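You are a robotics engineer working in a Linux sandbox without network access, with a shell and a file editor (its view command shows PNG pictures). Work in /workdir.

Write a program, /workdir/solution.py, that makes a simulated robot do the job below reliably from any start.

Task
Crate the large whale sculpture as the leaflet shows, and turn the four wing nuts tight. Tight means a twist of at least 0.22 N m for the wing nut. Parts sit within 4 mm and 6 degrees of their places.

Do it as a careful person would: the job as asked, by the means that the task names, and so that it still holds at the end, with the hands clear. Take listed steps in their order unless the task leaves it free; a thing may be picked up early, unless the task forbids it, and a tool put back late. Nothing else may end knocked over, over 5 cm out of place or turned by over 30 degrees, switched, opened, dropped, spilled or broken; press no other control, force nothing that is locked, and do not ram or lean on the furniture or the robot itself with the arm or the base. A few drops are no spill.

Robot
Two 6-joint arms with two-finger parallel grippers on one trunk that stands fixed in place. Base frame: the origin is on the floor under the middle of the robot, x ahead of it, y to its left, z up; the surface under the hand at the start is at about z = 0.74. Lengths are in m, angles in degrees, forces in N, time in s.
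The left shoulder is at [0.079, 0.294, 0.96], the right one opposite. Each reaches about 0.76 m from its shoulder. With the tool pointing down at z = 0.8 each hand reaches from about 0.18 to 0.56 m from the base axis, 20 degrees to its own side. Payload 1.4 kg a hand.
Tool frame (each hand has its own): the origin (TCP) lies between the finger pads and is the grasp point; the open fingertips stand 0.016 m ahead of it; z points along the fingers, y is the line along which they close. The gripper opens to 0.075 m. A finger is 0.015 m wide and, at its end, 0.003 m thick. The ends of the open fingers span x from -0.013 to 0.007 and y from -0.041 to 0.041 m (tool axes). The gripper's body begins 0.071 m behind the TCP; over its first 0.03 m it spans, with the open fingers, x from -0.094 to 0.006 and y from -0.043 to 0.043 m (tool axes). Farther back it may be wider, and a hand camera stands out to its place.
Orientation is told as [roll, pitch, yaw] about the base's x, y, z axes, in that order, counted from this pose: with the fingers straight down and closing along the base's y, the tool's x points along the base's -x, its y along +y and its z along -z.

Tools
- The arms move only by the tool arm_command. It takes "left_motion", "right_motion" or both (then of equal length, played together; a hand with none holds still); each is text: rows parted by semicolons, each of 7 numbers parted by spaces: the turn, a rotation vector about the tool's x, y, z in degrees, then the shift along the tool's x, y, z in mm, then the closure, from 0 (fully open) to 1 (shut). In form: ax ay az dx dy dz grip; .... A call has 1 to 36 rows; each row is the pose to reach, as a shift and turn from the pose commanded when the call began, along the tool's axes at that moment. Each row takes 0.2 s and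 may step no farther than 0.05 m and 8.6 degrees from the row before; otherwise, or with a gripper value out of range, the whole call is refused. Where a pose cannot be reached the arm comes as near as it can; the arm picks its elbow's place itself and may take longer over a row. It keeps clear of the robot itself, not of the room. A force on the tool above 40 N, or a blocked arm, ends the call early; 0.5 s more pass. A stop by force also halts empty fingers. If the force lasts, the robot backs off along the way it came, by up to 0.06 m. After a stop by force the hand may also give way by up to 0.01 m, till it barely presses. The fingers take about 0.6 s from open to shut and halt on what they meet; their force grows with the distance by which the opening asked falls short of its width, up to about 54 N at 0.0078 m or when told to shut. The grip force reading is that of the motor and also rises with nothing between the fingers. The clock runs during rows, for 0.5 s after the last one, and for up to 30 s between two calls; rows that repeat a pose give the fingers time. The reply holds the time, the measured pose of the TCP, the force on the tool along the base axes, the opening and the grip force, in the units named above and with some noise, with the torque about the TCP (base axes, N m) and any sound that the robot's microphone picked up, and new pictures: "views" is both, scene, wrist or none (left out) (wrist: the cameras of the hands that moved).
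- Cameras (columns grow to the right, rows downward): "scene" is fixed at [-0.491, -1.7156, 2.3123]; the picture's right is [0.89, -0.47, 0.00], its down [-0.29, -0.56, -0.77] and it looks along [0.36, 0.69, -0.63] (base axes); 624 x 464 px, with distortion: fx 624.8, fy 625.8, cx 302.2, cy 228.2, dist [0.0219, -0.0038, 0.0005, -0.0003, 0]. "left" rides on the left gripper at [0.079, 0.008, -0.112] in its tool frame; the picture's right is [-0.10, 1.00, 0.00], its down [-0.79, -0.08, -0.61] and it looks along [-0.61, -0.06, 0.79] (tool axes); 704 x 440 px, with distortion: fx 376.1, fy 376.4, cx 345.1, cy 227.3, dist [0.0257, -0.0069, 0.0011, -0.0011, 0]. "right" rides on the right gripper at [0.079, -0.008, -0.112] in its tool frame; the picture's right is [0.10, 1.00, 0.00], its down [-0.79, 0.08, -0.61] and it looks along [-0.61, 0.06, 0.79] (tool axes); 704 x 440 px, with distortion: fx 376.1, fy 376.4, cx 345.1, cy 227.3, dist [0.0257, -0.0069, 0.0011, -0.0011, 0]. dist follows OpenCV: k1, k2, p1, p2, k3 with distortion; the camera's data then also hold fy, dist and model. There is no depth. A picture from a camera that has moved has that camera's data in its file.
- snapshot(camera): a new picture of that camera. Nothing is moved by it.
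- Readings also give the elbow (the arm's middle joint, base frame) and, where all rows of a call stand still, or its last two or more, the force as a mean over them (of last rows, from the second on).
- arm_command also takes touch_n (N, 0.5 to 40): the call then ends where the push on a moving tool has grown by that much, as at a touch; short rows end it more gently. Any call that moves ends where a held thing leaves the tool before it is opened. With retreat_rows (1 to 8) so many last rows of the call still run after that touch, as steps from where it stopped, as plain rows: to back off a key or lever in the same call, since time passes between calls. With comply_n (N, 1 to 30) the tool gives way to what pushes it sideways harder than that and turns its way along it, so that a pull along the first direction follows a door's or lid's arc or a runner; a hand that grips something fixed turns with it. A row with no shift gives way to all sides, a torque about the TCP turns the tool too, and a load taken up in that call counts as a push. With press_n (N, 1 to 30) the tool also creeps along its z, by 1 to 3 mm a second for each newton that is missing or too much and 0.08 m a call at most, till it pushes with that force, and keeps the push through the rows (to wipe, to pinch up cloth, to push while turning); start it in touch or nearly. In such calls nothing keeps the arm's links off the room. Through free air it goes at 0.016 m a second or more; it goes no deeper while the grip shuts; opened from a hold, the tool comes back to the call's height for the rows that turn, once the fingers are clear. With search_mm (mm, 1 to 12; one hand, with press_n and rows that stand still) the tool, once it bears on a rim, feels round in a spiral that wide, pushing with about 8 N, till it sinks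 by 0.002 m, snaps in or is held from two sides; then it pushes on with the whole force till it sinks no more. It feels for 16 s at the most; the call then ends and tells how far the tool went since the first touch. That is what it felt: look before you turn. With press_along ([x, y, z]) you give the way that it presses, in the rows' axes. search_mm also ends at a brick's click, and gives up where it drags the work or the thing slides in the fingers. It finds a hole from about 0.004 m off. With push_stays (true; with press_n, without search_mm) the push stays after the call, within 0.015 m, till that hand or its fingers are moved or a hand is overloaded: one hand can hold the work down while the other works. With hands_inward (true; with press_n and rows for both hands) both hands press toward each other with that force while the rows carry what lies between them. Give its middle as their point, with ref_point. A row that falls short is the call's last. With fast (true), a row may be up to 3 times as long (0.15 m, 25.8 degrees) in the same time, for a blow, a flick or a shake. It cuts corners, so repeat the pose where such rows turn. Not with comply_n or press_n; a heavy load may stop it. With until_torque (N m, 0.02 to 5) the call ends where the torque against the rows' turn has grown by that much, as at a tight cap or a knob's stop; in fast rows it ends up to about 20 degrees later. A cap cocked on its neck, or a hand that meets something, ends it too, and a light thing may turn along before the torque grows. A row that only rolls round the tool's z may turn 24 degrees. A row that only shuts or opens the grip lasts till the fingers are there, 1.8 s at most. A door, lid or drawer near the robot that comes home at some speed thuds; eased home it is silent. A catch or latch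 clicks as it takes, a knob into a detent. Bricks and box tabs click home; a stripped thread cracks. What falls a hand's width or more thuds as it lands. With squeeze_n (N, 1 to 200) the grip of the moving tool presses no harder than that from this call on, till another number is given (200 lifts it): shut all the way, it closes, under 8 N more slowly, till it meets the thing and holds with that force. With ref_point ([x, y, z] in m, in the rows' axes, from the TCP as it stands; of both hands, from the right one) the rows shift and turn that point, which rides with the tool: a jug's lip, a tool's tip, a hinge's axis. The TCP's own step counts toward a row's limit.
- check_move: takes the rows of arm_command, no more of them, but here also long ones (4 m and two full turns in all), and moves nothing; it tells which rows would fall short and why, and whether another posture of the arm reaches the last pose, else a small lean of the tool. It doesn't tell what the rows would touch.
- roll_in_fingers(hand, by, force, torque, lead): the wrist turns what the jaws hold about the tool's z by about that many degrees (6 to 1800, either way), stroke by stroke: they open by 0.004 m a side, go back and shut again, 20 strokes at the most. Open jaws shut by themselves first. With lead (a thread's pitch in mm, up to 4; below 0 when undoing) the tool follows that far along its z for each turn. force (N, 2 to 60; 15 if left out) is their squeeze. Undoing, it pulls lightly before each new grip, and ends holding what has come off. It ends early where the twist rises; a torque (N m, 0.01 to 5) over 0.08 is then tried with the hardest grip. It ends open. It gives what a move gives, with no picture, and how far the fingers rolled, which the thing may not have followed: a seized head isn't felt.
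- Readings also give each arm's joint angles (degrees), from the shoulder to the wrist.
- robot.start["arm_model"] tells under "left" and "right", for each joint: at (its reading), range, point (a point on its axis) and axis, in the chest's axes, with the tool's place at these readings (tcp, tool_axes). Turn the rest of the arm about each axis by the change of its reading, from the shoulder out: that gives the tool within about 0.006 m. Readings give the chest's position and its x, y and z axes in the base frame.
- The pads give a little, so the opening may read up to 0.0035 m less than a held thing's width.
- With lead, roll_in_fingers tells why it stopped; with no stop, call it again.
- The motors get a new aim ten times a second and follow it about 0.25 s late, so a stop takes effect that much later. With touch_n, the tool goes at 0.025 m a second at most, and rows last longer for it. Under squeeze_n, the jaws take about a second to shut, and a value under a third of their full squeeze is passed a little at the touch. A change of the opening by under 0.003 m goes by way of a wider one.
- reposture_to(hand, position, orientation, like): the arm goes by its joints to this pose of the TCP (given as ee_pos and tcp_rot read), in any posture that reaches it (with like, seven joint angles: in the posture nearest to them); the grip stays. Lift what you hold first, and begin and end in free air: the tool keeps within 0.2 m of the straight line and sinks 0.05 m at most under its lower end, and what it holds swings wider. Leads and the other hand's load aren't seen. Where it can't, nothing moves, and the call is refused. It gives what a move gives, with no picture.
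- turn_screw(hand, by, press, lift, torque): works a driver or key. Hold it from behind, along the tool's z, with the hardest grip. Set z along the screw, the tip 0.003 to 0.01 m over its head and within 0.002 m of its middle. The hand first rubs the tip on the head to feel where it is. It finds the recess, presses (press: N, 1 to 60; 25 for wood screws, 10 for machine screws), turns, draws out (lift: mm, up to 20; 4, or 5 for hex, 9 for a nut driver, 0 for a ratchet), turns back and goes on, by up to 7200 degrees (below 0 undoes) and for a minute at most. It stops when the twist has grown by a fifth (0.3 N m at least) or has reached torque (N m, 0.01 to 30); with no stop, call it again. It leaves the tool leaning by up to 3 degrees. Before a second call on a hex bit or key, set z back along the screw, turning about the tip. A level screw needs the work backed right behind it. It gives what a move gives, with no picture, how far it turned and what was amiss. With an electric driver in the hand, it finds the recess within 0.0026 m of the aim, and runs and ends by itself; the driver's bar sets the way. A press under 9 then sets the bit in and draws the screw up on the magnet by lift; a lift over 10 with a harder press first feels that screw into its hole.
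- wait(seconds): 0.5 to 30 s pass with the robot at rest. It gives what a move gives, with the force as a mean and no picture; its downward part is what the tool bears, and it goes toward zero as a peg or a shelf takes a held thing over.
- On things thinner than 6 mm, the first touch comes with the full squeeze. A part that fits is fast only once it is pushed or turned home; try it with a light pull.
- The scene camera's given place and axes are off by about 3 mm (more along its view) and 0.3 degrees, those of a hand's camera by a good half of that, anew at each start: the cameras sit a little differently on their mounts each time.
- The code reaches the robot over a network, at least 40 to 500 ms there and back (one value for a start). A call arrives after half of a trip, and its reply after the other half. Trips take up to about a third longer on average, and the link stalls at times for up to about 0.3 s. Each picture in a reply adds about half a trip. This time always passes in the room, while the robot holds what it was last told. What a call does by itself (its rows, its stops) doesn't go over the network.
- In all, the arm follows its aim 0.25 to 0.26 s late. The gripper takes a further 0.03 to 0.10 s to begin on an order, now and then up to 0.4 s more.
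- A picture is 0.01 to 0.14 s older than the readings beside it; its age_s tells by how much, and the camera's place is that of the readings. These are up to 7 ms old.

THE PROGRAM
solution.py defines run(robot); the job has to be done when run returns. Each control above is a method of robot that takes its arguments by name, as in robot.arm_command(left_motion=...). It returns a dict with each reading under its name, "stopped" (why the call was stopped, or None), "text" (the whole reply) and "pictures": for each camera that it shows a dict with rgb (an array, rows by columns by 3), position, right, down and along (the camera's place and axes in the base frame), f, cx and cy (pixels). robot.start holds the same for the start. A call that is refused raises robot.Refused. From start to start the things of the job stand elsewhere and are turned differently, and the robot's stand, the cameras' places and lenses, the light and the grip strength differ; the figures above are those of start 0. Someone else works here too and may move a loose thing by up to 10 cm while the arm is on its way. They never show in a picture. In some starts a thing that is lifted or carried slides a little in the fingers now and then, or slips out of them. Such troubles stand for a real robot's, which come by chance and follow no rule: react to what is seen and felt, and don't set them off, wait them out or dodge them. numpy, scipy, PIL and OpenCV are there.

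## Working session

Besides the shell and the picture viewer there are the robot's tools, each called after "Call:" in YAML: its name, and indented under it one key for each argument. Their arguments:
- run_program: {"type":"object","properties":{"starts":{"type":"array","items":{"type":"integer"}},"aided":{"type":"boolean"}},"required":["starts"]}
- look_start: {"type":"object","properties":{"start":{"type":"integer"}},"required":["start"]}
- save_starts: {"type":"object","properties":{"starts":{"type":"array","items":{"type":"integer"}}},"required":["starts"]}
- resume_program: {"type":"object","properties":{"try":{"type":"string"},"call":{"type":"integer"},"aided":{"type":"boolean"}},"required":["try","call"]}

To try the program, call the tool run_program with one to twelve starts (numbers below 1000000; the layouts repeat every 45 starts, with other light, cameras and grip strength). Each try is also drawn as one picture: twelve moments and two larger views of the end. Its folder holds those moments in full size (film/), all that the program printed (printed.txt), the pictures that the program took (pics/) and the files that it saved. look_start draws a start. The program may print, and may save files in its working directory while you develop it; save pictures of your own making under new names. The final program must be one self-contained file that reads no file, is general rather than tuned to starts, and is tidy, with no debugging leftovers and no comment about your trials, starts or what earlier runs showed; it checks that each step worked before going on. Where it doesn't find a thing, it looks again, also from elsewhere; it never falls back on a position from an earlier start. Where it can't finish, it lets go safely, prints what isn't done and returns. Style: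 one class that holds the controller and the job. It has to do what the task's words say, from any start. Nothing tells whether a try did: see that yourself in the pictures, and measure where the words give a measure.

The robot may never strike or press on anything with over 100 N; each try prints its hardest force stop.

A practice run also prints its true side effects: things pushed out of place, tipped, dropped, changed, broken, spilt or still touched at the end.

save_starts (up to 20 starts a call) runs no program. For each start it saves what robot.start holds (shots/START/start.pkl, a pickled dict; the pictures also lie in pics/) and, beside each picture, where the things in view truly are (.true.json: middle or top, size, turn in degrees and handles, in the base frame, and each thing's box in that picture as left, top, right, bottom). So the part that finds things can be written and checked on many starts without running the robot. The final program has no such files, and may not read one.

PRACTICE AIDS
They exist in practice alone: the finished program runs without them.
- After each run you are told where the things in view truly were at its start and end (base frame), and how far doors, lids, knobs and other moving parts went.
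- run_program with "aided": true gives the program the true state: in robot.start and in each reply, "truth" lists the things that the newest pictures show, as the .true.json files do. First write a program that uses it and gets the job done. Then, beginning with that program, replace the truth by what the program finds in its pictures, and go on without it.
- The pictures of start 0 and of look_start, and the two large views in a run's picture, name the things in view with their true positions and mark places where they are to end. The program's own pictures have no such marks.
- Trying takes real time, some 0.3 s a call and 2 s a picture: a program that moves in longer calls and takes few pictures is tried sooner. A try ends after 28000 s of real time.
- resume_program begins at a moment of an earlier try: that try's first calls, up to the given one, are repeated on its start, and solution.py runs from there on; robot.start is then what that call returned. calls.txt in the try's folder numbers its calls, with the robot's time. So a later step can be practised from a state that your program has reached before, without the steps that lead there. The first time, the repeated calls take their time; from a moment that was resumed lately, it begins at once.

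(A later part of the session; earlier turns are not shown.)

```bash
cd /workdir && sed -n 400,770p src/g_job.py
```

```text
        # The robot keeps its own distance from its body, and goes by its readings in that.
        local, sizes = spread_hand(arm.balls[::3], width)
        gaps = np.minimum(gaps, gaps_to([(self.stand, pose())], apply(chain(arm.side, q)[6], local), sizes + 8 * MM, 40 * MM).min(-1))
        other = self.other(arm)
        others, sizes = self.balls(other, np.atleast_2d(other.q if beside is None else beside), other.width, True)
        mine, its = (radii > 7 * MM) | (radii < 2 * MM), (sizes > 7 * MM) | (sizes < 2 * MM)
        apart = cdist(others[:, its].reshape(-1, 3), middles[..., mine, :].reshape(-1, 3)) - np.tile(sizes[its], len(others))[:, None]
        return np.minimum(gaps, (apart.min(0).reshape(*gaps.shape, -1) - radii[mine]).min(-1) - 20 * MM)

    def obstacles(self, *but):
        return self.scenery(*but, *[a.held for a in self.arms if a.held]) + self.ghosts

    # ------------------------------------------------------------ moving

    def send(self, arm, aims, grip=None, **options):
        """Sends joint aims as rows. Returns why the motion was stopped, if it was."""
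        arm.grip = arm.grip if grip is None else grip
        poses = chain(arm.side, np.array(aims))[6]
        while len(poses):
            steps = offset(arm.aim, poses[:36])
            turned = np.cumsum(norm(offset(np.concatenate([[arm.aim], poses[:len(steps) - 1]]), poses[:36])[:, 3:]))
            steps = steps[turned < 175 * DEG]
            rows = np.c_[steps[:, 3:] / DEG, steps[:, :3] / MM, np.full(len(steps), arm.grip)]
            text = ";".join(" ".join(f"{v:.3f}" for v in row) for row in rows)
            reply = self.call("arm_command", **{arm.name + "_motion": text}, **options)
            short = "out of reach" in reply["text"] and np.abs(steps).max() > 1e-4
            if reply["stopped"] or short:
                arm.aim = chain(arm.side, arm.q)[6]
                return reply["stopped"] or "it fell short"
            arm.aim, poses = poses[len(steps) - 1], poses[len(steps):]
        return None

    def aim_of(self, arm):
        return joints_for(arm.side, arm.aim)

    def follow(self, arm, path, pace=45 * MM, grip=None, hold=0, **options):
        """Goes along a path of readings, at most pace a row."""
        path = np.vstack([arm.q, path])
        poses = chain(arm.side, path)[6]
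        steps = offset(poses[:-1], poses[1:])
        pace = np.broadcast_to(pace, len(path))[1:]
        turns = np.maximum(norm(steps[:, 3:]), np.abs(np.diff(path, axis=0)).max(1))
        time = np.r_[0, np.cumsum(np.maximum(norm(steps[:, :3]) / pace, turns / (pace / MM * 0.11 + 2) / DEG))]
        count = max(1, int(np.ceil(time[-1] + min(time[-1] // 2, 2))))
        marks = np.cumsum(np.minimum(np.minimum(np.arange(1, count + 1), np.arange(count, 0, -1)), 3))
        rows = np.stack([np.interp(marks / marks[-1] * time[-1], time, joint) for joint in path.T], 1)
        rows[-1] = path[-1]
        return self.drive(arm, rows, grip, hold, **options)

    def drive(self, arm, rows, grip=None, hold=0, push=None, wait=False, **options):
        """Goes through readings, one a row, aiming ahead of each joint by what its friction holds it back.
        push holds the force and torque, about the TCP, that the hand is to bear on something with in each row.
        With wait, the fingers are set before the arm moves."""
        aims, first, way = [], arm.q, np.clip((self.aim_of(arm) - arm.q - arm.sag) / friction(arm.side, arm.q), -1, 1)
        for last, q in zip([first, *rows], rows):
            way = np.where(np.abs(q - last) > 0.04 * DEG, np.sign(q - last), 0.7 * way if len(rows) == 1 else way)
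            aims.append(q + arm.sag + friction(arm.side, q) * way)
        if push is not None:
            for k, wrench in enumerate(np.broadcast_to(push, (len(rows), 6))):
                frames = self.frames(arm, rows[k])
                aims[k] = aims[k] + (wrench.reshape(2, 3) @ frames[6][:3, :3]).ravel() @ jacobian(arm.side, frames) / STIFFNESS
        aims = self.within_limits(arm, aims + aims[-1:] * hold, 3 if options.get("fast") else 1)
        stopped = self.send(arm, [self.aim_of(arm)] * wait + aims, grip, **options)
        if push is None and not stopped:
            self.learn_sag(arm, np.where(np.abs(arm.q - first) > 0.15 * DEG, way, np.nan))
        return stopped

    def within_limits(self, arm, aims, stride):
        """The aims, with more of them where a step would be too long for one row."""
        result, last = [], self.aim_of(arm)
        for q in aims:
            q = within_range(arm.side, q)
            step = offset(chain(arm.side, last)[6], chain(arm.side, q)[6])
            count = int(max(norm(step[:3]) / (48 * MM), norm(step[3:]) / (8.3 * DEG)) / stride) + 1
            result += [last + (q - last) * (k + 1) / count for k in range(count)]
            last = q
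        return result

    def learn_sag(self, arm, way):
        """What is left of the aim's lead beside friction is the load's doing."""
        lead, trail = self.aim_of(arm) - arm.q, friction(arm.side, arm.q)
        moving = np.where(np.isnan(way), arm.sag, lead - trail * np.nan_to_num(way))
        arm.sag = np.clip(arm.sag + 0.3 * (moving - arm.sag), lead - 1.5 * trail, lead + 1.5 * trail).clip(-1.5 * DEG, 1.5 * DEG)

    def line(self, arm, goal, start=None):
        """The readings along the straight way of the tool to a goal."""
        start = self.tool(arm) if start is None else start
        step = offset(start, goal)
        count = 2 + int(max(norm(step[:3]) / (8 * MM), norm(step[3:]) / (4 * DEG)))
        return self.readings_for(arm, nudge(start, np.outer(np.arange(1, count + 1) / count, step)))

    def slide(self, arm, goal, pace=15 * MM, **options):
        return self.follow(arm, self.line(arm, goal), pace, **options)

    def settle(self, arm, goal, within, point=(0, 0, 0), tries=5):
        """Corrects the tool till a point that rides with it is within so many metres of where it belongs."""
        for attempt in range(tries + 1):
            miss = norm((apply(self.tool(arm), point) - apply(goal, point)) * (1, 1, 0.5))
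            if miss < within or attempt == tries:
                return miss
            self.follow(arm, self.readings_for(arm, goal), 6 * MM)

    def set_opening(self, arm, width, **options):
        return self.send(arm, [self.aim_of(arm)], float(np.clip(1 - width / OPEN, 0, 1)), **options)

    def raised(self, arm, q):
        """Postures above and behind q through which the arm may come to it or leave it."""
        T, result = self.tool(arm, q), []
        inward = unit((self.frames(arm, q)[0][:3, 3] - T[:3, 3]) * (1, 1, 0))
        for height in (T[2, 3] + 0.05, T[2, 3] + 0.11, 0.27):
            tries = shifted(T, EZ * max(height - T[2, 3], 0.02) + np.outer(np.arange(-2, 12) * 0.02, inward))
            postures = self.readings_for(arm, tries)
            costs = strain(postures) + np.abs(np.arange(-2, 12)) * 0.15
            if np.isfinite(costs.min()):
                result.append(postures[costs.argmin()])
        return result

    def escape(self, arm, q, width, scenery):
        """Small steps from the readings q toward open space."""
        ways = unit([(x, y, z) for x in (-1, 0, 1) for y in (-1, 0, 1) for z in (0, 1, 3) if x or y or z]) * 0.021
        path, gap = [q], self.clearance(arm, q, width, scenery, True)
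        while gap < 25 * MM and len(path) < 7:
            tries = self.readings_for(arm, shifted(self.tool(arm, path[-1]), np.multiply.outer((1 / 3, 2 / 3, 1), ways)))
            gaps = self.clearance(arm, tries, width, scenery, True)
            usable = np.isfinite(strain(tries[-1])) & (gaps.min(0) > gap - 1 * MM)
            if not usable.any():
                break
            best = np.where(usable, gaps.mean(0) + 0.3 * ways[:, 2], -np.inf).argmax()
            path, gap = path + [tries[-1, best]], gaps[-1, best]
        return path

    def detours(self, arm, q, width, scenery):
        """A few postures round the readings q toward which the room grows fastest."""
        sizes = np.outer(np.linspace(0.3, 2, 300), np.radians([8, 8, 8, 12, 12, 15]))
        steps = np.random.default_rng(0).standard_normal((300, 6)) * sizes
        steps = steps[np.isfinite(strain(q + steps))]
        gaps = self.clearance(arm, q + np.multiply.outer((0.15, 0.3, 0.6, 1), steps), width, scenery, True)
        return q + steps[np.argsort(-gaps.sum(0) - 3 * gaps.min(0))[:3]]

    def route(self, arm, goal, width):
        """The shortest of some ways through joint space that keeps clear, with the gap at each of its steps."""
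        scenery, start = self.obstacles(), arm.q
        ends = self.tool(arm, np.array([start, goal]))[:, :3, 3]
        gaps_at_ends = self.clearance(arm, np.array([start, goal]), width, scenery, True)
        middles, known = [[], *[[np.radians([a, 5, 75, 75, 90, a])] for a in (0, 30)]], {}

        def leg(a, b):
            key = (a.tobytes(), b.tobytes())
            if key not in known:
                length = norm(np.subtract(*self.tool(arm, np.array([a, b]))[:, :3, 3]))
                count = 2 + int(max(np.abs(b - a).max() / (3 * DEG), length / 0.012))
                path = a + np.outer(np.arange(1, count + 1) / count, b - a)
                gaps = self.clearance(arm, path, width, scenery, True)
                away = norm(self.tool(arm, path)[:, None, :3, 3] - ends)
                wanted = np.minimum((gaps_at_ends - 3 * MM + 0.2 * away).min(1), 28 * MM)
                known[key] = Record(path=path, gaps=gaps, spare=(gaps - wanted).min())
            return known[key]

        def exits(end, wide):
            firsts = [[end], self.escape(arm, end, width, scenery)]
            firsts = firsts[:1 + (len(firsts[1]) > 1)] + [[end, q] for q in (self.detours(arm, end, width, scenery) if wide else ())]
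            return [first + more for first in firsts for more in [[]] + [[q] for q in self.raised(arm, first[-1])]]

        spare, best = -np.inf, None
        for wide in (False, True):
            outs, ins = exits(start, wide), exits(goal, wide)
            ways = [a + m + b[::-1] for a in outs for b in ins for m in middles]
            ways.sort(key=lambda way: norm(np.diff(way, axis=0) * (1, 1, 1, 0.6, 0.5, 0.3)).sum() + 0.05 * len(way))
            for way in ways:
                pairs = list(zip(way, way[1:]))
                if spare < 0 and all(leg(a, b).spare > spare for a, b in [pairs[-1], *pairs]):
                    best = [leg(a, b) for a, b in pairs]
                    spare = min(part.spare for part in best)
            gaps = np.concatenate([part.gaps for part in best])
            if spare >= 0 or gaps.min() >= min(4 * MM, gaps_at_ends.min() - 3 * MM):
                return np.vstack([part.path for part in best]), gaps
        raise RuntimeError("there is no clear way for the " + arm.name + " arm")

    def make_room(self, arm, postures):
        """Parks the other arm if it is in the way of these postures."""
        near, parked = (self.clearance(arm, postures, OPEN, [], True, beside) for beside in (None, PARKED))
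        if (near < np.minimum(parked, 15 * MM)).any() and not self.other(arm).held:
            self.park(self.other(arm))

    def travel(self, arm, goal, width=None):
        """Goes to the readings goal by a clear way, slowly where it is narrow, with the fingers set to a width first."""
        other, width = self.other(arm), arm.width if width is None else width
        if goal is not PARKED:
            self.make_room(arm, goal)
        change, widest = not arm.held and abs(width - arm.width) > 2 * MM, max(width, arm.width)
        if change and self.clearance(arm, arm.q, widest, self.obstacles()) < 4 * MM:
            self.follow(arm, self.escape(arm, arm.q, widest, self.obstacles()), 12 * MM)
        for last in (goal is PARKED or self.parked(other) or other.held, True):
            try:
                path, gaps = self.route(arm, goal, width)
                pace = np.clip(8 * MM + 1.1 * np.r_[gaps[0], gaps], 12 * MM, 45 * MM)
                if stopped := self.follow(arm, path, pace, 1 - width / OPEN if change else None, wait=change):
                    raise RuntimeError(f"the {arm.name} arm was stopped on its way: {stopped}")
                return self.arrive(arm, goal)
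            except RuntimeError:
                if last:
                    raise
                self.park(other)

    def arrive(self, arm, goal):
        """An arm that ends a free motion far from its goal has lost track of its aim, and takes it up anew."""
        if norm(self.tool(arm)[:3, 3] - self.tool(arm, goal)[:3, 3]) > 12 * MM and norm(arm.force) < 7:
            arm.aim, arm.sag = chain(arm.side, arm.q)[6], np.zeros(6)
            self.follow(arm, [goal], 10 * MM)

    @staticmethod
    def parked(arm):
        return np.abs(PARKED - arm.q).max() < 4 * DEG

    def park(self, arm):
        """Folds the arm out of the way at its own side."""
        if not self.parked(arm):
            self.travel(arm, PARKED)

    def vantage(self, arm, points, ranges, slant, beside=None):
        """The best posture, or None, from which the camera sees these points; slant gives the cost of each line of sight."""
        target, other = points.mean(0), self.other(arm)
        heading = np.arctan2(*(target - self.frames(arm)[0][:3, 3])[1::-1])
        turns = np.array([tool_turn(heading / DEG + yaw, tilt) for yaw in range(-105, 106, 15) for tilt in range(-20, 56, 10)])
        ray = arm.mount[:3, :3] @ unit([*((np.array((345, 95)) - arm.lens.c) / arm.lens.f), 1])
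        tries = np.concatenate([pose(target - turns @ (arm.mount[:3, 3] + r * ray), turns) for r in ranges])
        postures = np.vstack([arm.q, self.readings_for(arm, tries)])
        postures = postures[np.isfinite(strain(postures))]
        cameras = self.tool(arm, postures) @ arm.mount
        sights = target - cameras[:, :3, 3]
        costs = (strain(postures) + slant(unit(sights)) + 0.1 * norm(postures - arm.q) + 0.2 * (norm(postures - arm.q) > 0)
                 + 4 * np.maximum(norm(sights) - ranges[0], 0))
        shown = self.sight(arm, cameras, points) > 0
        order = np.argsort(costs + 4 * (1 - shown.mean(1)))[:120]
        order = order[self.clearance(arm, postures[order], 0.02, self.obstacles(), True, beside) > 25 * MM]
        middles, radii = self.balls(other, other.q if beside is None else np.atleast_2d(beside)[-1], other.width)
        for k in order:
            eye = cameras[k, :3, 3]
            rays = unit(points - eye)
            along = np.clip((middles - eye) @ rays.T, 0, norm(points - eye))
            shown[k] &= (norm(middles[:, None] - eye - along[..., None] * rays) > radii[:, None] + 3 * MM).all(0)
            for shape, T in self.obstacles():
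                shown[k] &= ~hidden(shape, apply(inv(T), eye), apply(inv(T), points))
        order = order[shown[order].any(1)]
        return postures[min(order, key=lambda k: costs[k] + 4 * (1 - shown[k].mean()))] if len(order) else None

    def look_at(self, arm, points, ranges):
        """Takes the camera to a good place above some points; the view, or None if there is no such place."""
        goal = self.vantage(arm, np.atleast_2d(points), ranges, lambda sights: 4 * (1 + sights[:, 2]), PARKED)
        if goal is None:
            return None
        self.park(self.other(arm))
        self.travel(arm, goal, None if arm.held else 0.0)
        return self.picture(arm)

    # ------------------------------------------------------------ finding things

    def scan(self, points, wishes):
        """Takes the view that shows the most of the points that are wished for, and lessens the wish for these."""
        options = []
        for arm in self.arms:
            cameras = self.tool(arm, arm.lookouts) @ arm.mount
            some = np.flatnonzero(wishes > 0.02 * wishes.max())[::1 + len(points) // 500]
            gains = self.sight(arm, cameras, points[some]) @ wishes[some]
            way = norm(arm.lookouts - arm.q) + 2.0 * (not self.parked(self.other(arm)))
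            options += [(gains[k] / (1 + 0.15 * way[k]), arm, arm.lookouts[k]) for k in np.argsort(-gains)[:60]]
        for _, arm, goal in sorted(options, key=lambda option: -option[0]):
            if self.clearance(arm, goal, 0.0, self.obstacles(), True, PARKED) > 30 * MM:
                self.park(self.other(arm))
                self.travel(arm, goal, None if arm.held else 0.0)
                view = self.picture(arm)
                self.track(view, self.base)
                view.T = self.tool(arm) @ arm.mount
                shown = np.minimum(2 * self.sight(arm, view.T, points), 1)
                for shape, T in self.scenery():
                    shown[hidden(shape, apply(inv(T), view.T[:3, 3]), apply(inv(T), points))] *= 0.4
                wishes *= 1 - 0.8 * shown
                return view
        raise RuntimeError("no arm can get to a place to look from")

    def sight(self, arm, cameras, points):
        """How well each camera pose shows each point past the shut fingers, from 0 to 1."""
        local = apply(inv(cameras), points)
        steep = (cameras[..., None, 2, 3] - points[:, 2]) / norm(local)
        inside = arm.lens.free[cells(arm.lens, pixels(arm.lens, local))] * (local[..., 2] > 0.05)
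        inside *= ~self.under_platform(arm, cameras[..., None, :3, 3], points - cameras[..., None, :3, 3])
        return inside * np.clip(0.36 / norm(local), 0, 1) ** 2 * steep ** 2

    def keep_high(self, high):
        """While a tall thing may stand anywhere, the hands stay above its height."""
        self.floor = (TABLE + 90 * high) * MM

    def first_sight(self, arm):
        """Looks for the base, to learn the arm's errors."""
        for x, y, reach in ((0, 0, 0.45), (-0.06, -0.09, 0.45), (0.06, 0.09, 0.45), (0.08, -0.08, 0.35), (-0.08, 0.08, 0.35)):
            view = self.look_at(arm, (x, y, 0), (reach, reach + 0.05, reach - 0.05))
            if view and self.find_base(view):
                return
        raise RuntimeError("the " + arm.name + " hand's camera does not find the base")

    def inspect(self, views, parts, near, reach):
        """Takes a close look at the likeliest place, within about reach of near, that is neither bare nor explained."""
        points = grid(self.bench, 4 * MM, (TABLE + 3) * MM)
        bodies = [apply(T, corners) for shape, T in self.scenery() for corners in shape.corners]
        worth, coloured = 1.0 * (gaps_to([(self.room, pose()), *self.scenery()], points, 0.0, 8 * MM) > 5 * MM), False
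        for view in views:
            at, masks, known = cells(view, project(view, points)), self.colours(view), silhouette(view, bodies, 3)
            shown = (view.free[at] > 0) & (known[at] == 0)
            coloured = coloured | shown & np.any([masks[part.colour][at] for part in parts], 0)
            worth *= (1 - masks["mat"][at]) * np.where(shown & (norm(points - view.T[:3, 3]) < 0.28), 0.15, 1)
            worth *= np.where(norm(points - getattr(view, "target", EZ)) < 0.03, 0.1, 1)
        image = (worth * (0.3 + coloured)).reshape(len(np.unique(points[:, 1])), -1)
        worth = (cv2.GaussianBlur(image, (0, 0), 1.8) - 0.7 * cv2.GaussianBlur(image, (0, 0), 9)).ravel()
        target = points[(worth * np.exp(-(norm(points[:, :2] - near[:2]) / reach) ** 2)).argmax()]
        for arm in self.arms if target[1] > 0.06 else self.arms[::-1]:
            if view := self.look_at(arm, target + CUBE * (0.02, 0.02, 0), (0.21, 0.26, 0.32, 0.4)):
                self.track(view, self.base)
                view.T, view.target = self.tool(arm) @ arm.mount, target
                return views.append(view)

    def survey(self):
        """Looks over the bench till all parts are found; those that are not count as lost."""
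        kit, points = self.kit, grid(BENCH, 15 * MM, (TABLE + 2) * MM)
        wishes, views, missing = 1.0 * (distance(kit.base.shape, points) > 0), [], []
        self.keep_high(True)
        for arm in self.arms:
            self.first_sight(arm)
        for looks in (9, 1, 2, 2, 2, 2):
            views += [self.scan(points, wishes) for _ in range(looks)]
            for _ in range(2 if missing else 0):
                self.inspect(views, missing, np.zeros(3), 0.5)
            fine = grid(BENCH, 5 * MM, TABLE * MM)
            bare = np.any([self.colours(view)["mat"][cells(view, project(view, fine))] for view in views], 0)
            self.bench = np.percentile(fine[bare, :2], (0.3, 99.7), 0)
            missing = self.identify(views)
            self.keep_high(any(part is not kit.nut for part in missing))
            if not missing:
                break
            inside = (np.clip(points[:, :2], *self.bench) == points[:, :2]).all(1)
            mat = np.any([self.colours(view)["mat"][cells(view, project(view, points))] for view in views], 0)
            wishes = np.where(mat, 0.05, 1) * inside * (gaps_to(self.scenery(), points, 0.0, 8 * MM) > 5 * MM) * (wishes + 0.05)
        self.keep_high(False)
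        for name, (filled, empty) in kit.racks.items():
            if among(filled, missing):
                raise LookupError("the rack of " + name + " slats cannot be found")
            rack = self.of_kind(filled)[0]
            rack.part = empty
            for place in rack_places():
                self.add_thing(getattr(kit, name), rack.T @ place, self.resting(rack.T, 3, 1))
        for part in missing:
            self.add_thing(part, pose(-EZ), spread(1, 1)).lost = True

    def identify(self, views):
        """Searches the views for the parts that are not yet known, the large ones first; gives those still missing."""
        kit = self.kit
        wanted = [(kit.racks["long"][0], 1), (kit.racks["short"][0], 1), (kit.lid, 1), (kit.whale, 1), (kit.post, 4),
                  (kit.cradle, 2), (kit.nut, 4)]
        for part, count in wanted:
            for rests in (part.rests[:1], part.rests[1:]):
                missing = count - len(self.of_kind(part))
                for fit in self.detect(views, part, rests, self.bench + [[-0.015], [0.015]], missing) if missing and rests else ():
                    self.add_thing(part, fit.T, self.resting(fit.T, 3, 2))
        return [part for part, count in wanted for _ in range(count - len(self.of_kind(part)))]

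    def of_kind(self, part):
        return [thing for thing in self.things if thing.part is part]
```

```bash
cd /workdir && cat src/d_parts.py
```

```text
# ---------------------------------------------------------------- the kit (millimetres)

TABLE = -25.7
RODS = [(x, y) for x in (63, -63) for y in (118, -118)]
ROD_TOP = 111.5
SLOTS = (22.0, -64.0)
SUNK = -4.8                 # the floor of the slots and sockets
POST_TOP = SUNK + 95
LID_TOP = POST_TOP + 9.5
RACK_FLOOR = 6.0
NUT_TRAVEL = (106.9, 100.7)  # the height of a nut's foot where the thread starts, and on the lid
PITCH = 1.0


def base_shape():
    """The plate with its sockets, slots and rods, and the four corner stops round it."""
    plate = rectangle(168, 278)
    pieces = prism(plate, -11, 0) + block(plate, TABLE, SUNK)
    top = [(-29.5, 29.5, 30.6, 139), (-29.5, 29.5, -55.4, 13.4), (-29.5, 29.5, -139, -72.6)]
    for s in (1, -1):
        top += [(29.5 * s, 48.4 * s, -139, 139), (29.5 * s, 84 * s, -103.4, 103.4), (77.6 * s, 84 * s, -139, 139),
                (-84, 84, 132.6 * s, 139 * s)]
    for x0, x1, y0, y1 in top:
        pieces += block([(x, y) for x in (x0, x1) for y in (y0, y1)], -11, 0)
    for x, y in RODS:
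        pieces += pocket(rectangle(29.2, 29.2, x, y), -SUNK) + block(circle(2.7, x, y, 6), SUNK, ROD_TOP)
        pieces += tube((x, y, 0, 2.8), (x, y, 85, 2.8)) + tube((x, y, 88, 2.95), (x, y, 109, 2.95))
        pieces += rim(circle(2.2, x, y, 6), ROD_TOP, hollow=True)
        pieces += block(rectangle(43, 50, 81.5 * np.sign(x), 120 * np.sign(y)), TABLE, -14)
    for y in SLOTS:
        pieces += pocket(rectangle(59, 17.2, 0, y), -SUNK)
    return make_shape(pieces, 3.5)


def post_shape():
    """Its grooves face +x and +y."""
    a, g, d = 14, 4.5, 7.5
    section = [(-a, -a), (a, -a), (a, -g), (d, -g), (d, g), (a, g), (a, a), (g, a), (g, d), (-g, d), (-g, a), (-a, a)]
    pieces = prism(section, 0, 95, 1.0) + rim(circle(3.5), 95, 1, True) + rim(circle(3.5), 0, -1, True)
    for x0, y0, x1, y1 in ((-a, -a, d, d), (0, -a, a, -g), (-a, 0, -g, a), (g, g, a, a)):
        pieces += block([(x0, y0), (x1, y0), (x1, y1), (x0, y1)], 0.5, 94.5)
    return make_shape(pieces, 2.5)


def cradle_shape():
    half = [(28.7, 0.3), (28.7, 35.3), (22.6, 35.3), (4.5, 20.8)]
    pieces = prism(half + [(-x, z) for x, z in half[::-1]], -7.8, 7.8) + block(rectangle(58, 21, 0, 10.5), -8, 8)
    for s in (1, -1):
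        pieces += block([(4.5 * s, 0), (29 * s, 0), (29 * s, 35.5), (22.6 * s, 35.5), (4.5 * s, 21)], -8, 8)
    return make_shape(stood_up(pieces), 2.0)


def slat_pieces(length):
    a, e = length / 2, length / 2 - 13.8
    half = [(e, 4.5), (e, 0.3), (a, 0.3), (a, 43.7), (e, 43.7), (e, 39.5)]
    pieces = prism(half + [(-x, z) for x, z in half[::-1]], -4, 4) + block(rectangle(length, 35, 0, 22), -4, 4)
    for s in (1, -1):
        pieces += block(rectangle(a - e, 44, s * (a + e) / 2, 22), -4, 4)
    return stood_up(pieces)


def rack_places():
    return [flat(0, 34 * (k - 1.5), RACK_FLOOR) for k in range(4)]


def rack_shape(length, filled):
    pieces = prism(rectangle(length, 136), 0, 16.5) + block(rectangle(length, 136), 0, 16.2)
    for place in rack_places() if filled else ():
        pieces += moved(slat_pieces(length), place)
    return make_shape(pieces, 4.0)


def lid_shape():
    top, bar = LID_TOP - POST_TOP, rectangle(21.2, 130)
    pieces = prism(rectangle(272, 162), 0, top) + prism(bar, top, 30.5) + block(bar, top, 31)
    pieces += block(rectangle(272, 40), 0, top)
    for s in (1, -1):
        pieces += rim(rectangle(192, 21, 0, 30.5 * s), top, hollow=True)
        pieces += block(rectangle(272, 40, 0, 61 * s), 0, top) + block(rectangle(40, 162, 116 * s), 0, top)
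        for r in (1, -1):
            pieces += rim(circle(3.85, 118 * s, 63 * r, 8), top, hollow=True)
    return make_shape(pieces, 4.0)


def nut_shape():
    wing = np.array([(7.6, 2.5), (13.2, 4.8), (17.8, 11), (17.5, 16.3), (14.6, 18.3), (9.3, 16.1), (6.5, 9)])
    pieces = tube((0, 0, 0.5, 7.9), (0, 0, 8.3, 7.8)) + block(circle(7.7, n=10), 0, 8.8) + rim(circle(3.4), 8.8, hollow=True)
    pieces += rim(circle(7.7, n=16), 8.8) + rim(circle(7.8, n=16), 0, -1) + rim(circle(3.4), 0, -1, True)
    for yaw in (0, 180):
        pieces += moved(stood_up(prism(wing, -1.7, 1.7) + block(wing, -1.8, 1.8)), flat(0, 0, 0, yaw))
    return make_shape(pieces, 1.5)


def whale_shape():
    """Its head points along +x."""
    wide = 1.11
    body = [(-54, 28.8, 3.5), (-44, 24.6, 5.5), (-32, 21.2, 8.5), (-18, 20, 12.2), (0, 20.6, 16.8), (20, 20.1, 19.7),
            (40, 20.2, 19.9), (54, 19, 18.9), (66, 17.7, 14.4), (74, 17.6, 10), (79, 18, 5.8)]
    fins = [[(50.7, 23, 12.1), (43.9, 35.6, 8.2), (33.6, 42.8, 6), (9.2, 51.2, 2.3), (20.2, 36.2, 4.2), (30.5, 22, 12.7)],
            [(-51.8, 5, 28.1), (-62.5, 22.2, 30.3), (-80.6, 38, 33.2), (-76.3, 18.8, 31.7), (-70.5, 0, 31.6)]]
    pieces = tube(*[(x, 0, z, r) for x, z, r in body])
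    rings = [[(x, y * wide, z + up) for y, up in circle(0.95 * r, n=10)] for x, z, r in [*body[::2], (83, 18, 2)]]
    for a, b in zip(rings, rings[1:]):
        pieces += solid(a + b)
    for fin in fins:
        for s in (1, -1):
            points = np.array(fin, float) * (1, s, 1)
            pieces += [piece for a, b in zip(points, points[1:]) for piece in edge(a, b, EZ, -EZ)]
            pieces += solid(np.vstack([points + 0.3 * EZ, points - 0.3 * EZ]))
    return make_shape(pieces, 3.0, wide)


def hold(point, axis, width, cost, depth=5.0, rough=False, across=None, skew=(90, 90, 90)):
    """A way to pinch a part: the point lies between the pads, depth ahead of the TCP and across it along the tool's x,
    and the fingers close along axis. They may come to it askew by so many degrees about the part's axes.
    A rough hold will do for fetching the part but not for fitting it."""
    return Record(point=np.array(point, float), axis=unit(axis), width=width, cost=cost, rough=rough, skew=np.radians(skew),
                  pad=np.array([depth / 4 - 4 if across is None else across, 0, depth]))


def make_part(name, shape, colour, holds=(), twins=(), lying=(), period=180, guises=(0,), skews=(), weight=0.0,
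              snug=(0.7, 0.7, 0.6, 1.2, 1.2, 1.2)):
    """twins: axes of half turns that leave it the same; lying: turns that bring it to its other ways of resting;
    guises: yaws at which it looks much the same; skews: turns that the closing fingers may give it;
    snug: how near to its seat it comes to rest, in millimetres and degrees."""
    corners = np.vstack(shape.corners)
    rests = [pose()] + [pose(-np.r_[(R @ shape.middle)[:2], (corners @ R.T)[:, 2].min()], R)
                        for R in (turn(np.array(v) * DEG) for v in lying)]
    grasps = []
    for h in holds:
        middles, radii = spread_hand(hand_balls(0), (h.width + 3) * MM)
        for y in (h.axis, -h.axis):
            z = turn(np.outer(np.arange(0, 360, 6) * DEG, y)) @ unit(np.cross(y, np.cross(y, EZ if abs(y[2]) < 0.9 else EY)))
            R = np.stack([np.cross(y, z), np.broadcast_to(y, z.shape), z], -1)
            G = pose((h.point - R @ h.pad) * MM, R)
            clear = (distance(shape, apply(G, middles)) > radii).all(1)
            grasps += [(T, h.point * MM, h.width * MM, h.cost, h.rough, h.skew) for T in G[clear]]
    grasps, pinches, widths, costs, rough, most_skew = map(np.array, zip(*grasps)) if grasps else [()] * 6
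    return Record(name=name, shape=shape, colour=colour, rests=rests, period=period * DEG, weight=weight,
                  twins=[pose()] + [swung(pose(), unit(axis) * np.pi, shape.middle) for axis in twins],
                  guises=[flat(0, 0, 0, yaw) for yaw in guises], grasps=grasps, pinches=pinches, widths=widths, costs=costs,
                  rough=rough, snug=np.array(snug), most_skew=most_skew,
                  skews=[np.zeros(3)] + [np.array(skew) * sign * DEG for skew in skews for sign in (1, -1)])


def make_kit():
    kit = Record(base=make_part("base", base_shape(), "wood"))
    kit.cradle = make_part(
        "cradle", cradle_shape(), "grey", twins=[EZ], lying=[(90, 0, 0), (0, 90, 0), (180, 0, 0)],
        skews=[EZ * 12, EZ * 24, EZ * 36, EZ * 48, EX * 15, EX * 30, (20, 0, 20), (20, 0, -20), (15, 0, 36), (15, 0, -36)],
        holds=[hold((0, 0, 14), EY, 16, 0), *[hold((x, 0, 22), EY, 16, 0.4) for x in (17, -17)],
               hold((0, 0, 24), EX, 58, 0.5, 5, True, skew=(30, 0, 12)), hold((0, 0, 29), EX, 58, 2, 11, True, skew=(30, 0, 12)),
               *[hold((x, 0, 28), EY, 16, 1, 11, True) for x in (24, -24)],
               *[hold((x, 0, 32), EY, 16, 3, 13.5, True, across) for x in (26, -26) for across in (3, -2)]])
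    kit.whale = make_part(
        "whale", whale_shape(), "red", period=360, weight=1.0, skews=[EZ * 12, EZ * 24], snug=(1.5, 1, 1, 3, 3, 1.5),
        holds=[*[hold((x, 0, 23), turn(EX * roll) @ EY, 44, abs(x - 24) / 20 + 4 * abs(roll))
                 for x in (14, 24, 34) for roll in (0, 0.2, -0.2, 0.4, -0.4)],
               *[hold((-26, 0, 21), turn(EX * roll) @ EY, 25, 3, 8, True) for roll in (0, 0.4, -0.4, 0.6, -0.6, 0.8, -0.8)]])
    kit.post = make_part(
        "post", post_shape(), "wood", period=360, guises=(0, 90, 180, 270), twins=[(1, 1, 0)], lying=[(90, 0, 0)], weight=0.4,
        skews=[EZ * 12, EZ * 24, EX * 15, EY * 15],
        holds=[hold((0, 0, z), axis, 28, abs(z - 47.5) / 80 + (depth > 5), depth) for axis in (EX, EY)
               for z, depth in ((7, 10), (12, 5), (30, 5), (47.5, 5), (65, 5), (83, 5), (88, 10))])
    kit.racks = {}
    for name, length, along in (("long", 220, (0, 25, -25, 50, -50, 70, -70)), ("short", 110, (0, 14, -14, 28, -28))):
        setattr(kit, name, make_part(
            name + " slat", make_shape(slat_pieces(length), 3.0), "wood", twins=[EZ, EX, EY], lying=[(90, 0, 0)],
            weight=length / 500, snug=(0.7, 0.7, 0.6, 1.5, 0.4, 0.4),
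            holds=[*[hold((x, 0, z), EY, 8, (x / 40) ** 2, 6) for x in along for z in (30, 14)],
                   *[hold((x, 0, 22), EZ, 35, 1, 13, True) for x in along[:5]]]))
        kit.racks[name] = [make_part(name + " rack", rack_shape(length, filled), "wood") for filled in (True, False)]
    kit.lid = make_part(
        "lid", lid_shape(), "wood", twins=[EZ], weight=2.0, skews=[EY * 6, EY * 12], snug=(0.7, 0.7, 0.6, 0.3, 0.3, 0.4),
        holds=[hold((0, y, z), EX, 21, abs(y) / 10 + (z - 23) / 6) for y in (0, 12, -12) for z in (23, 26)])
    kit.nut = make_part(
        "nut", nut_shape(), "grey", twins=[EZ], snug=(0.6, 0.6, 1, 2, 2, 10),
        skews=[EZ * 15, EZ * 30, EZ * 45, *[(roll, 0, yaw) for roll in (13, 26) for yaw in (0, 20, -20)]],
        holds=[hold((0, 0, 6), EY, 16, 0, 11.5, skew=(0, 0, 45)), hold((0, 0, 6), EY, 16, 0.7, 12.7, across=3.2, skew=(0, 0, 45)),
               hold((0, 0, 13), EX, 35.6, 1.5, 9, skew=(0, 0, 15)),
               *[hold((x, 0, 13), EY, 3.6, 2, 12, True, skew=(26, 0, 30)) for x in (13.5, -13.5)]])
    return kit


def make_steps(kit):
    """The leaflet's steps, each a list of seats. rise: how far above its seat a part meets the crate;
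    releases: from how far above its seat, and at what lean, the part may be left to slide home."""
    def seat(part, x, y, z, yaw, mouth, releases=((0, 0),)):
        return Record(part=part, T=flat(x, y, z, yaw), rise=(mouth - z) * MM, releases=np.array(releases) * (MM, DEG),
                      slant=(8 if part is kit.whale else 5.5) * DEG, thing=None, done=False, foreseen=False)

    def slats(z):
        most = POST_TOP - 15 - z
        releases = [(drop, 0) for drop in np.linspace(0, most, 3 if z else 5)]
        releases += [(most + more, lean * s) for more, lean in ((0, 3.5), (3, 5.5)) for s in (1, -1)]
        return ([seat(kit.long, x, 0, z, 90, POST_TOP, releases) for x in (63, -63)]
                + [seat(kit.short, 0, y, z, 0, POST_TOP, releases) for y in (118, -118)])

    return {"cradles": [seat(kit.cradle, 0, y, SUNK, 0, 0) for y in SLOTS],
            "whale": [seat(kit.whale, 0, 0, 15, -90, 32)],
            "posts": [seat(kit.post, x, y, SUNK, yaw, ROD_TOP) for (x, y), yaw in zip(RODS, (180, 90, 270, 0))],
            "lower slats": slats(0), "upper slats": slats(44),
            "lid": [seat(kit.lid, 0, 0, POST_TOP, 90, ROD_TOP)],
            "wing nuts": [seat(kit.nut, x, y, NUT_TRAVEL[0], 0, ROD_TOP) for x, y in RODS]}


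def stand_shape():
    """The robot's own platform, the arms' feet and the mast, in the robot's frame."""
    pieces = block(rectangle(300, 846, 13), 785, 878) + block(circle(60, -60, n=6), 878, 1600)
    for y in (300, -300):
        pieces += block(circle(70, 55, y, 8), 878, 1020)
    return make_shape(pieces, 10.0)


def room_shape():
    """What stands round the work: the wall on the left and the leaflet with the box beside it."""
    leaflet = solid([(x, y, z) for y in (-260, 270) for x, z in ((252, TABLE), (397, 235), (480, TABLE))])
    return make_shape(leaflet + block(rectangle(1500, 100, 0, 650), -300, 900)
                      + block(rectangle(200, 340, 420, 430), TABLE, 90), 10.0)


PLATFORM_EDGE = np.array([0.163, 0, 0.878])
PLATE_POINTS = np.array([(x, y, 0) for x in (-70, -25, 25, 70) for y in (-125, -80, -25, 45, 90, 125)]) * MM
```

```bash
cd /workdir && cat src/h_plan.py
```

```text
    # ------------------------------------------------------------ choosing grasps

    def reach_costs(self, arm, tools, rise, care):
        """How awkward it is to hold something at these tool poses, to lift it by rise and to back off from it.
        With more care, postures near the ends of the joints' range cost more."""
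        costs = np.full(tools.shape[:-2], np.inf)
        wrists = apply(tools, (-0.044, 0, -0.1663))
        some = ((tools[..., 2, 2] < 0.1) & (apply(tools, (0.083, 0, -0.118))[..., 2] > (TABLE + 15) * MM)
                & (norm(wrists - self.frames(arm)[0][:3, 3]) < 0.62))
        some[some] = np.isfinite(strain(joints_for(arm.side, inv(self.root(arm)) @ tools[some]), -12))
        if some.any():
            rise = np.broadcast_to(rise, some.shape)[some]
            poses = np.array([tools[some], shifted(tools[some], np.outer(rise, EZ)), tools[some] @ pose(EZ * -STANDOFF)])
            postures = self.readings_for(arm, poses)
            twisted = np.abs(postures - postures[0]).max((0, 2)) > 60 * DEG
            worst = strain(postures).max(0)
            costs[some] = np.where(twisted, np.inf, worst + care * worst ** 2 + 0.5 * (1 + tools[some][:, 2, 2]))
        return costs

    def room_costs(self, arm, tools, openings, rise, scenery):
        """How tight it is for the hand at these tool poses, on the way to them and on the way up from them."""
        poses = [tools @ pose(EZ * -back) for back in np.linspace(0, STANDOFF, 4)]
        poses += [shifted(tools, np.outer(rise * up, EZ)) for up in np.linspace(0, 1, 2 + int(rise.max() / 0.02))[1:]]
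        openings = openings - np.where(np.arange(len(poses)) < 4, 0, PLAY)[:, None]
        gaps = self.clearance(arm, self.readings_for(arm, np.array(poses)), openings, scenery, beside=PARKED).min(0)
        return np.where(gaps > 1 * MM, 2 * np.maximum(1 - gaps / (8 * MM), 0) ** 2, np.inf)

    def make_table(self, thing, arms, tools, openings, rise, extra, care=1):
        """Choices of a tool pose, in rows and columns; the room for the hand is checked only for the promising ones."""
        arms, openings, rise, extra = (np.broadcast_to(a, tools.shape[:2]) for a in (arms, openings, rise, extra))
        table = Record(thing=thing, arms=arms, tools=tools, openings=openings, rise=rise, costs=extra.copy(),
                       checked=np.zeros(arms.shape, bool))
        for a, arm in enumerate(self.arms):
            own = (arms == a) & np.isfinite(extra)
            table.costs[own] += self.reach_costs(arm, tools[own], rise[own], care)
        return table

    def cheapest(self, tables, extra=0.0, without=()):
        """The column for which the tables' best rows cost the least together: that cost, the column and those rows."""
        while True:
            totals = extra + sum(table.costs.min(0) for table in tables)
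            columns = np.argsort(totals)[:min(30, np.isfinite(totals).sum())]
            if not len(columns):
                return np.inf, 0, [0] * len(tables)
            rows = [table.costs[:, columns].argmin(0) for table in tables]
            if all(table.checked[row[0], columns[0]] for table, row in zip(tables, rows)):
                return totals[columns[0]], columns[0], [row[0] for row in rows]
            for table, row in zip(tables, rows):
                self.check_room(table, row, columns, without)

    def check_room(self, table, rows, columns, without=()):
        for a, arm in enumerate(self.arms):
            own = (table.arms[rows, columns] == a) & ~table.checked[rows, columns]
            at = rows[own], columns[own]
            if own.any():
                scenery = self.obstacles(table.thing, *without)
                table.costs[at] += self.room_costs(arm, table.tools[at], table.openings[at], table.rise[at], scenery)
                table.checked[at] = True

    def lift_of(self, thing):
        """How far straight up a thing has to be taken to be free."""
        shape, heights = thing.part.shape, np.arange(5, 140, 5) * MM
        points = apply(self.where(thing), np.vstack([shape.edges[::4, :3], shape.tubes[::4, :3]])) + heights[:, None, None] * EZ
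        near = gaps_to(self.scenery(thing), points, 0.0, 5 * MM).min(1) < 4 * MM
        return max(20 * MM, heights[near].max(initial=0) + 8 * MM)

    def ways_out(self, thing):
        """The table for picking a thing up: a row for each skew, a column for each arm and grasp."""
        part, tools, openings, extra = thing.part, [], [], []
        for skew in part.skews:
            G = pose(part.pinches, turn(skew)) @ shifted(part.grasps, -part.pinches)
            opening = np.minimum(part.widths + PLAY + norm(skew) * 0.045, OPEN)
            middles, radii = spread_hand(self.right.balls, opening - 0.5 * PLAY)
            clear = (gaps_to([(part.shape, pose())], apply(G, middles), radii, 1 * MM).min(1) > 0) | (norm(skew) == 0)
            clear &= (np.abs(skew) < part.most_skew + 0.1 * DEG).all(1)
            turned = thing.T @ G @ inv(part.grasps)
            if norm(skew) and abs(thing.T[2, :3] @ unit(skew)) > 0.9:
                corners = apply(turned[clear], part.shape.edges[::12, :3])
                clear[clear] = gaps_to(self.obstacles(thing), corners, 0.0, 5 * MM).min(1, initial=1.0) > 2 * MM
            tools.append(thing.T @ G)
            openings.append(opening)
            extra.append(np.where(clear, norm(skew) * 5 + (norm(skew) > 0), np.inf))
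        return self.make_table(thing, np.repeat([0, 1], len(part.grasps)), np.tile(tools, (1, 2, 1, 1)), np.tile(openings, 2),
                               self.lift_of(thing), np.tile(extra + part.costs, 2) + thing.grudges)

    def ways_in(self, thing, seat):
        """The table for putting a thing in its seat: a row for each way round and each pose at which it may be let go."""
        part = thing.part
        turns = about(2, np.arange(0, 180, 15) * DEG) if part is self.kit.nut else [pose()]
        ends = [Record(way=T @ twin, drop=drop, lean=lean) for drop, lean in seat.releases for T in turns for twin in part.twins]
        targets = np.array([self.in_mouth(seat.T, seat, end.drop - seat.rise, end.lean) @ end.way for end in ends])
        drops, leans = np.array([[[end.drop], [abs(end.lean)]] for end in ends]).transpose(1, 0, 2)
        extra = drops / (20 * MM) + (drops > 0) + leans / (3 * DEG) + np.tile(np.where(part.rough, np.inf, part.costs), 2)
        table = self.make_table(thing, np.repeat([0, 1], len(part.grasps)), np.tile(targets[:, None] @ part.grasps, (1, 2, 1, 1)),
                                np.tile(part.widths + PLAY, 2), seat.rise - drops + 8 * MM, extra, care=8)
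        table.ends = ends
        return table

    @staticmethod
    def in_mouth(T, seat, height, lean):
        """The pose of a part whose seat is at T, at a height over the seat's mouth and leaning on its rim."""
        return shifted(T, EZ * seat.rise) @ about(0, lean) @ pose(EZ * height)

    def make_move(self, cost, out, column, **goal):
        """A move that picks a thing up and takes it to a seat, to a spot or to the other hand."""
        row = np.where(out.checked, out.costs, np.inf)[:, column].argmin()
        return Record(cost=cost, thing=out.thing, arm=self.arms[out.arms[row, column]], opening=out.openings[row, column],
                      reach=inv(out.thing.T) @ out.tools[row, column], grasp=column % len(out.thing.part.grasps),
                      lift=out.rise[row, column], **{"seat": None, "spot": None, "meeting": None, **goal})

    def move_to_seat(self, out, seat, way):
        cost, column, rows = self.cheapest([out, way])
        return self.make_move(cost, out, column, seat=seat, end=way.ends[rows[1]])

    def spots(self, thing):
        """Poses at which the thing could stand for a while, with the cost of each."""
        shape = thing.part.shape
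        places = grid(np.array([(self.bench[0, 0] + 0.04, -0.42), (0.2, 0.46)]), 25 * MM, TABLE * MM)
        tries = shifted(about(2, np.arange(0, 360, 15) * DEG), places[:, None]).reshape(-1, 4, 4)
        skin = np.vstack([shape.core[:10], shape.edges[::1 + len(shape.edges) // 40, :3]])
        for points in (skin[:4], skin):
            points = apply(tries, points)
            gaps = np.minimum(gaps_to([(self.room, pose()), *self.obstacles(thing)], points, 0.0, 30 * MM),
                              points[..., 0] - self.bench[0, 0] - 10 * MM).min(1)
            tries, gaps = tries[gaps > 10 * MM], gaps[gaps > 10 * MM]
        return tries, 1 - gaps / (30 * MM)

    def good_columns(self, table, count=12):
        """For each arm, some well-differing columns of a table that have room for the hand."""
        columns = np.flatnonzero(np.isfinite(table.costs.min(0)))
        for _ in range(3):
            self.check_room(table, table.costs[:, columns].argmin(0), columns)
        costs, grasps = np.where(table.checked, table.costs, np.inf).min(0), table.thing.part.grasps
        return [a * len(grasps) + k for a, own in enumerate(costs.reshape(2, -1)) for k in varied(grasps, own, count)]

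    def move_to_spot(self, out, ways, firsts=None, shun=None):
        """The first of two moves to the seats of ways, with the thing put down between them.
        With no ways: a move to where it is easy to reach, and out of the way of the point shun."""
        thing, part = out.thing, out.thing.part
        spots, extra = self.spots(thing)
        firsts = firsts or self.good_columns(out)
        halves = [[(column, np.where(out.checked, out.costs, np.inf)[:, column].min()) for column in firsts],
                  [(column, way.costs[:, column].min()) for way in ways for column in self.good_columns(way, 8)]]
        if not ways:
            halves.pop()
            extra = extra + 8 * np.min([norm(spots[:, :2, 3] - self.frames(arm)[0][:2, 3]) for arm in self.arms], 0)
        if shun is not None:
            extra = extra + np.where(norm(spots[:, :3, 3] - shun) < 0.22, np.inf, 0)
        if not all(halves) or not len(spots):
            return Record(cost=np.inf)
        tables = []
        for half in halves:
            columns, costs = map(np.array, zip(*half))
            arms, grasps = np.divmod(columns, len(part.grasps))
            tables.append(self.make_table(thing, arms[:, None], spots @ part.grasps[grasps, None], part.widths[grasps, None] + 2 * PLAY,
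                                          20 * MM, (costs + 0.5 * part.costs[grasps])[:, None]))
        cost, spot, rows = self.cheapest(tables, extra)
        return self.make_move(cost + (9 if self.is_slat(part) else 3), out, firsts[rows[0]], spot=spots[spot])

    def move_by_hands(self, out, seats, ways):
        """A move in which one hand picks a thing up and passes it to the other, which takes it to one of the seats."""
        part, count = out.thing.part, len(out.thing.part.grasps)
        firsts = np.array(self.good_columns(out, 14), int)
        seconds = [(k, column) for k, way in enumerate(ways) for column in self.good_columns(way, 28)]
        if not len(firsts) or not seconds:
            return Record(cost=np.inf)
        columns, meetings = np.r_[firsts, [column for _, column in seconds]], self.meetings(part)
        own = np.r_[np.where(out.checked, out.costs, np.inf).min(0)[firsts], [ways[k].costs[:, c].min() for k, c in seconds]]
        arms, grasps = np.divmod(columns, count)
        costs = own[:, None] + self.make_table(out.thing, arms[:, None], meetings @ part.grasps[grasps, None], 0.0, 0.0, 0.0).costs
        options = []
        for i in range(len(firsts)):
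            for j in np.flatnonzero(arms != arms[i]):
                if j >= len(firsts) and np.isfinite(totals := costs[i] + costs[j]).any():
                    options += [(totals[m], i, j, m) for m in np.argsort(totals)[:2] if np.isfinite(totals[m])]
        apart = {}
        for cost, i, j, m in sorted(options):
            giver, taker = self.arms[arms[i]], self.arms[arms[j]]
            if (i, j) not in apart:
                apart[i, j] = self.hands_apart(part, giver, grasps[i], grasps[j])
            if apart[i, j]:
                q, p = (self.readings_for(arm, meetings[m] @ part.grasps[grasps[k]]) for arm, k in ((giver, i), (taker, j)))
                if min(self.clearance(giver, q, 0.02, self.obstacles(), beside=p),
                       self.clearance(taker, p, 0.02, self.obstacles(), beside=q)) > -12 * MM:
                    k, column = seconds[j - len(firsts)]
                    return self.make_move(cost + 3, out, firsts[i], meeting=meetings[m], second=grasps[j], seat=seats[k],
                                          end=ways[k].ends[ways[k].costs[:, column].argmin()])
        return Record(cost=np.inf)

    def meetings(self, part):
        """Poses of a part, in the air before the robot, at which it could pass from hand to hand."""
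        turns = Rotation.random(700, random_state=0).as_matrix()
        middle = np.mean([self.frames(arm)[0][:3, 3] for arm in self.arms], 0) * (1, 1, 0)
        return np.concatenate([pose(middle + place - turns @ part.shape.middle, turns)
                               for place in ((0.28, 0, 0.19), (0.28, 0.09, 0.17), (0.36, 0.03, 0.22))])

    def hands_apart(self, part, giver, first, second):
        """Whether two hands can hold a part by these grasps together, and each come and go while the other holds it."""
        hands = []
        for arm, k in ((giver, first), (self.other(giver), second)):
            middles, radii = spread_hand(arm.balls, part.widths[k] + np.array([0, PLAY, PLAY]))
            hands.append((apply(part.grasps[k] @ pose(np.outer((0, 0.3, 1), EZ) * -STANDOFF), middles), radii))
        (a, ra), (b, rb) = hands
        wanted = (ra + np.where(ra > 7 * MM, 6, 2) * MM)[:, None] + rb + np.where(rb > 7 * MM, 6, 2) * MM
        return all((cdist(a[i], b[j]) > wanted).all() for i, j in ((0, 0), (0, 1), (0, 2), (1, 0), (2, 0)))

    def spot_for(self, arm):
        """A pose on the bench at which the arm can stand the thing that it holds."""
        thing = arm.held
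        spots, extra = self.spots(thing)
        spots = np.concatenate([spots @ twin for twin in thing.part.twins])
        table = self.make_table(thing, int(arm is self.right), self.tool_for(arm, spots)[None], thing.width + 2 * PLAY, 20 * MM, 0.0)
        far = 4 * norm(spots[:, :2, 3] - self.frames(arm)[0][:2, 3]) + norm(spots[:, :3, 3] - self.where(thing)[:3, 3])
        cost, spot, _ = self.cheapest([table], np.tile(extra, len(thing.part.twins)) + far)
        if not np.isfinite(cost):
            raise RuntimeError("there is no room to put the " + thing.part.name + " down")
        return spots[spot]

    def move_blocker(self, thing):
        """A move that takes away a loose neighbour which keeps the hands from the thing."""
        for other in sorted(self.things, key=lambda other: norm(other.T[:3, 3] - thing.T[:3, 3]))[1:5]:
            if len(other.part.grasps) and not other.seat and np.isfinite(self.cheapest([self.ways_out(thing)], 0, [other])[0]):
                move = self.move_to_spot(self.ways_out(other), [], shun=thing.T[:3, 3])
                if np.isfinite(move.cost):
                    return move
        return Record(cost=np.inf)

    def plan(self, seats):
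        """The next move toward filling these seats, which all take the same part."""
        loose = [thing for thing in self.of_kind(seats[0].part) if not thing.seat]
        outs, ways = [self.ways_out(thing) for thing in loose], [self.ways_in(loose[0], seat) for seat in seats]
        moves = [[self.move_to_seat(out, seat, way) for seat, way in zip(seats, ways)] for out in outs]
        pairs = zip(*linear_sum_assignment([[min(move.cost, 9) for move in row] for row in moves]))
        best = min((moves[i][j] for i, j in pairs), key=lambda move: move.cost - 4 * (move.seat.T[0, 3] > 0))
        if self.is_slat(seats[0].part) and best.cost > 8:
            best = min([best] + [self.move_by_hands(out, seats, ways) for out in outs], key=lambda move: move.cost)
        if best.cost > 6:
            best = min([best] + [self.move_to_spot(out, ways) for out in outs], key=lambda move: move.cost)
        for out in outs:
            if not np.isfinite(best.cost) and any(np.isfinite(way.costs.min()) for way in ways):
                best = self.move_to_spot(out, []) if np.isfinite(self.cheapest([out])[0]) else self.move_blocker(out.thing)
        best.outs, best.ways = outs, ways
        return best

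    def plan_ahead(self, seats, later):
        """A move, if one is needed, that fetches a part of a later step before these seats are filled and bar the way to it."""
        ghosts = [(seat.part.shape, seat.T) for seat in seats]
        for seat in {id(seat.part): seat for seat in later}.values():
            for thing in [thing for thing in self.of_kind(seat.part) if not thing.seat and not thing.lost]:
                out = self.ways_out(thing)
                if np.isfinite(self.cheapest([out])[0]):
                    firsts = self.good_columns(out)
                    try:
                        self.ghosts = ghosts
                        if not np.isfinite(self.cheapest([self.ways_out(thing)])[0]):
                            self.ghosts = [(other.part.shape, other.T) for step in self.steps.values() for other in step
                                           if not other.done and not among(other.part, (seat.part, self.kit.nut))]
                            move = self.move_to_spot(out, [self.ways_in(thing, seat)], firsts)
                            if np.isfinite(move.cost):
                                return move
                    finally:
                        self.ghosts = []
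        return None
```

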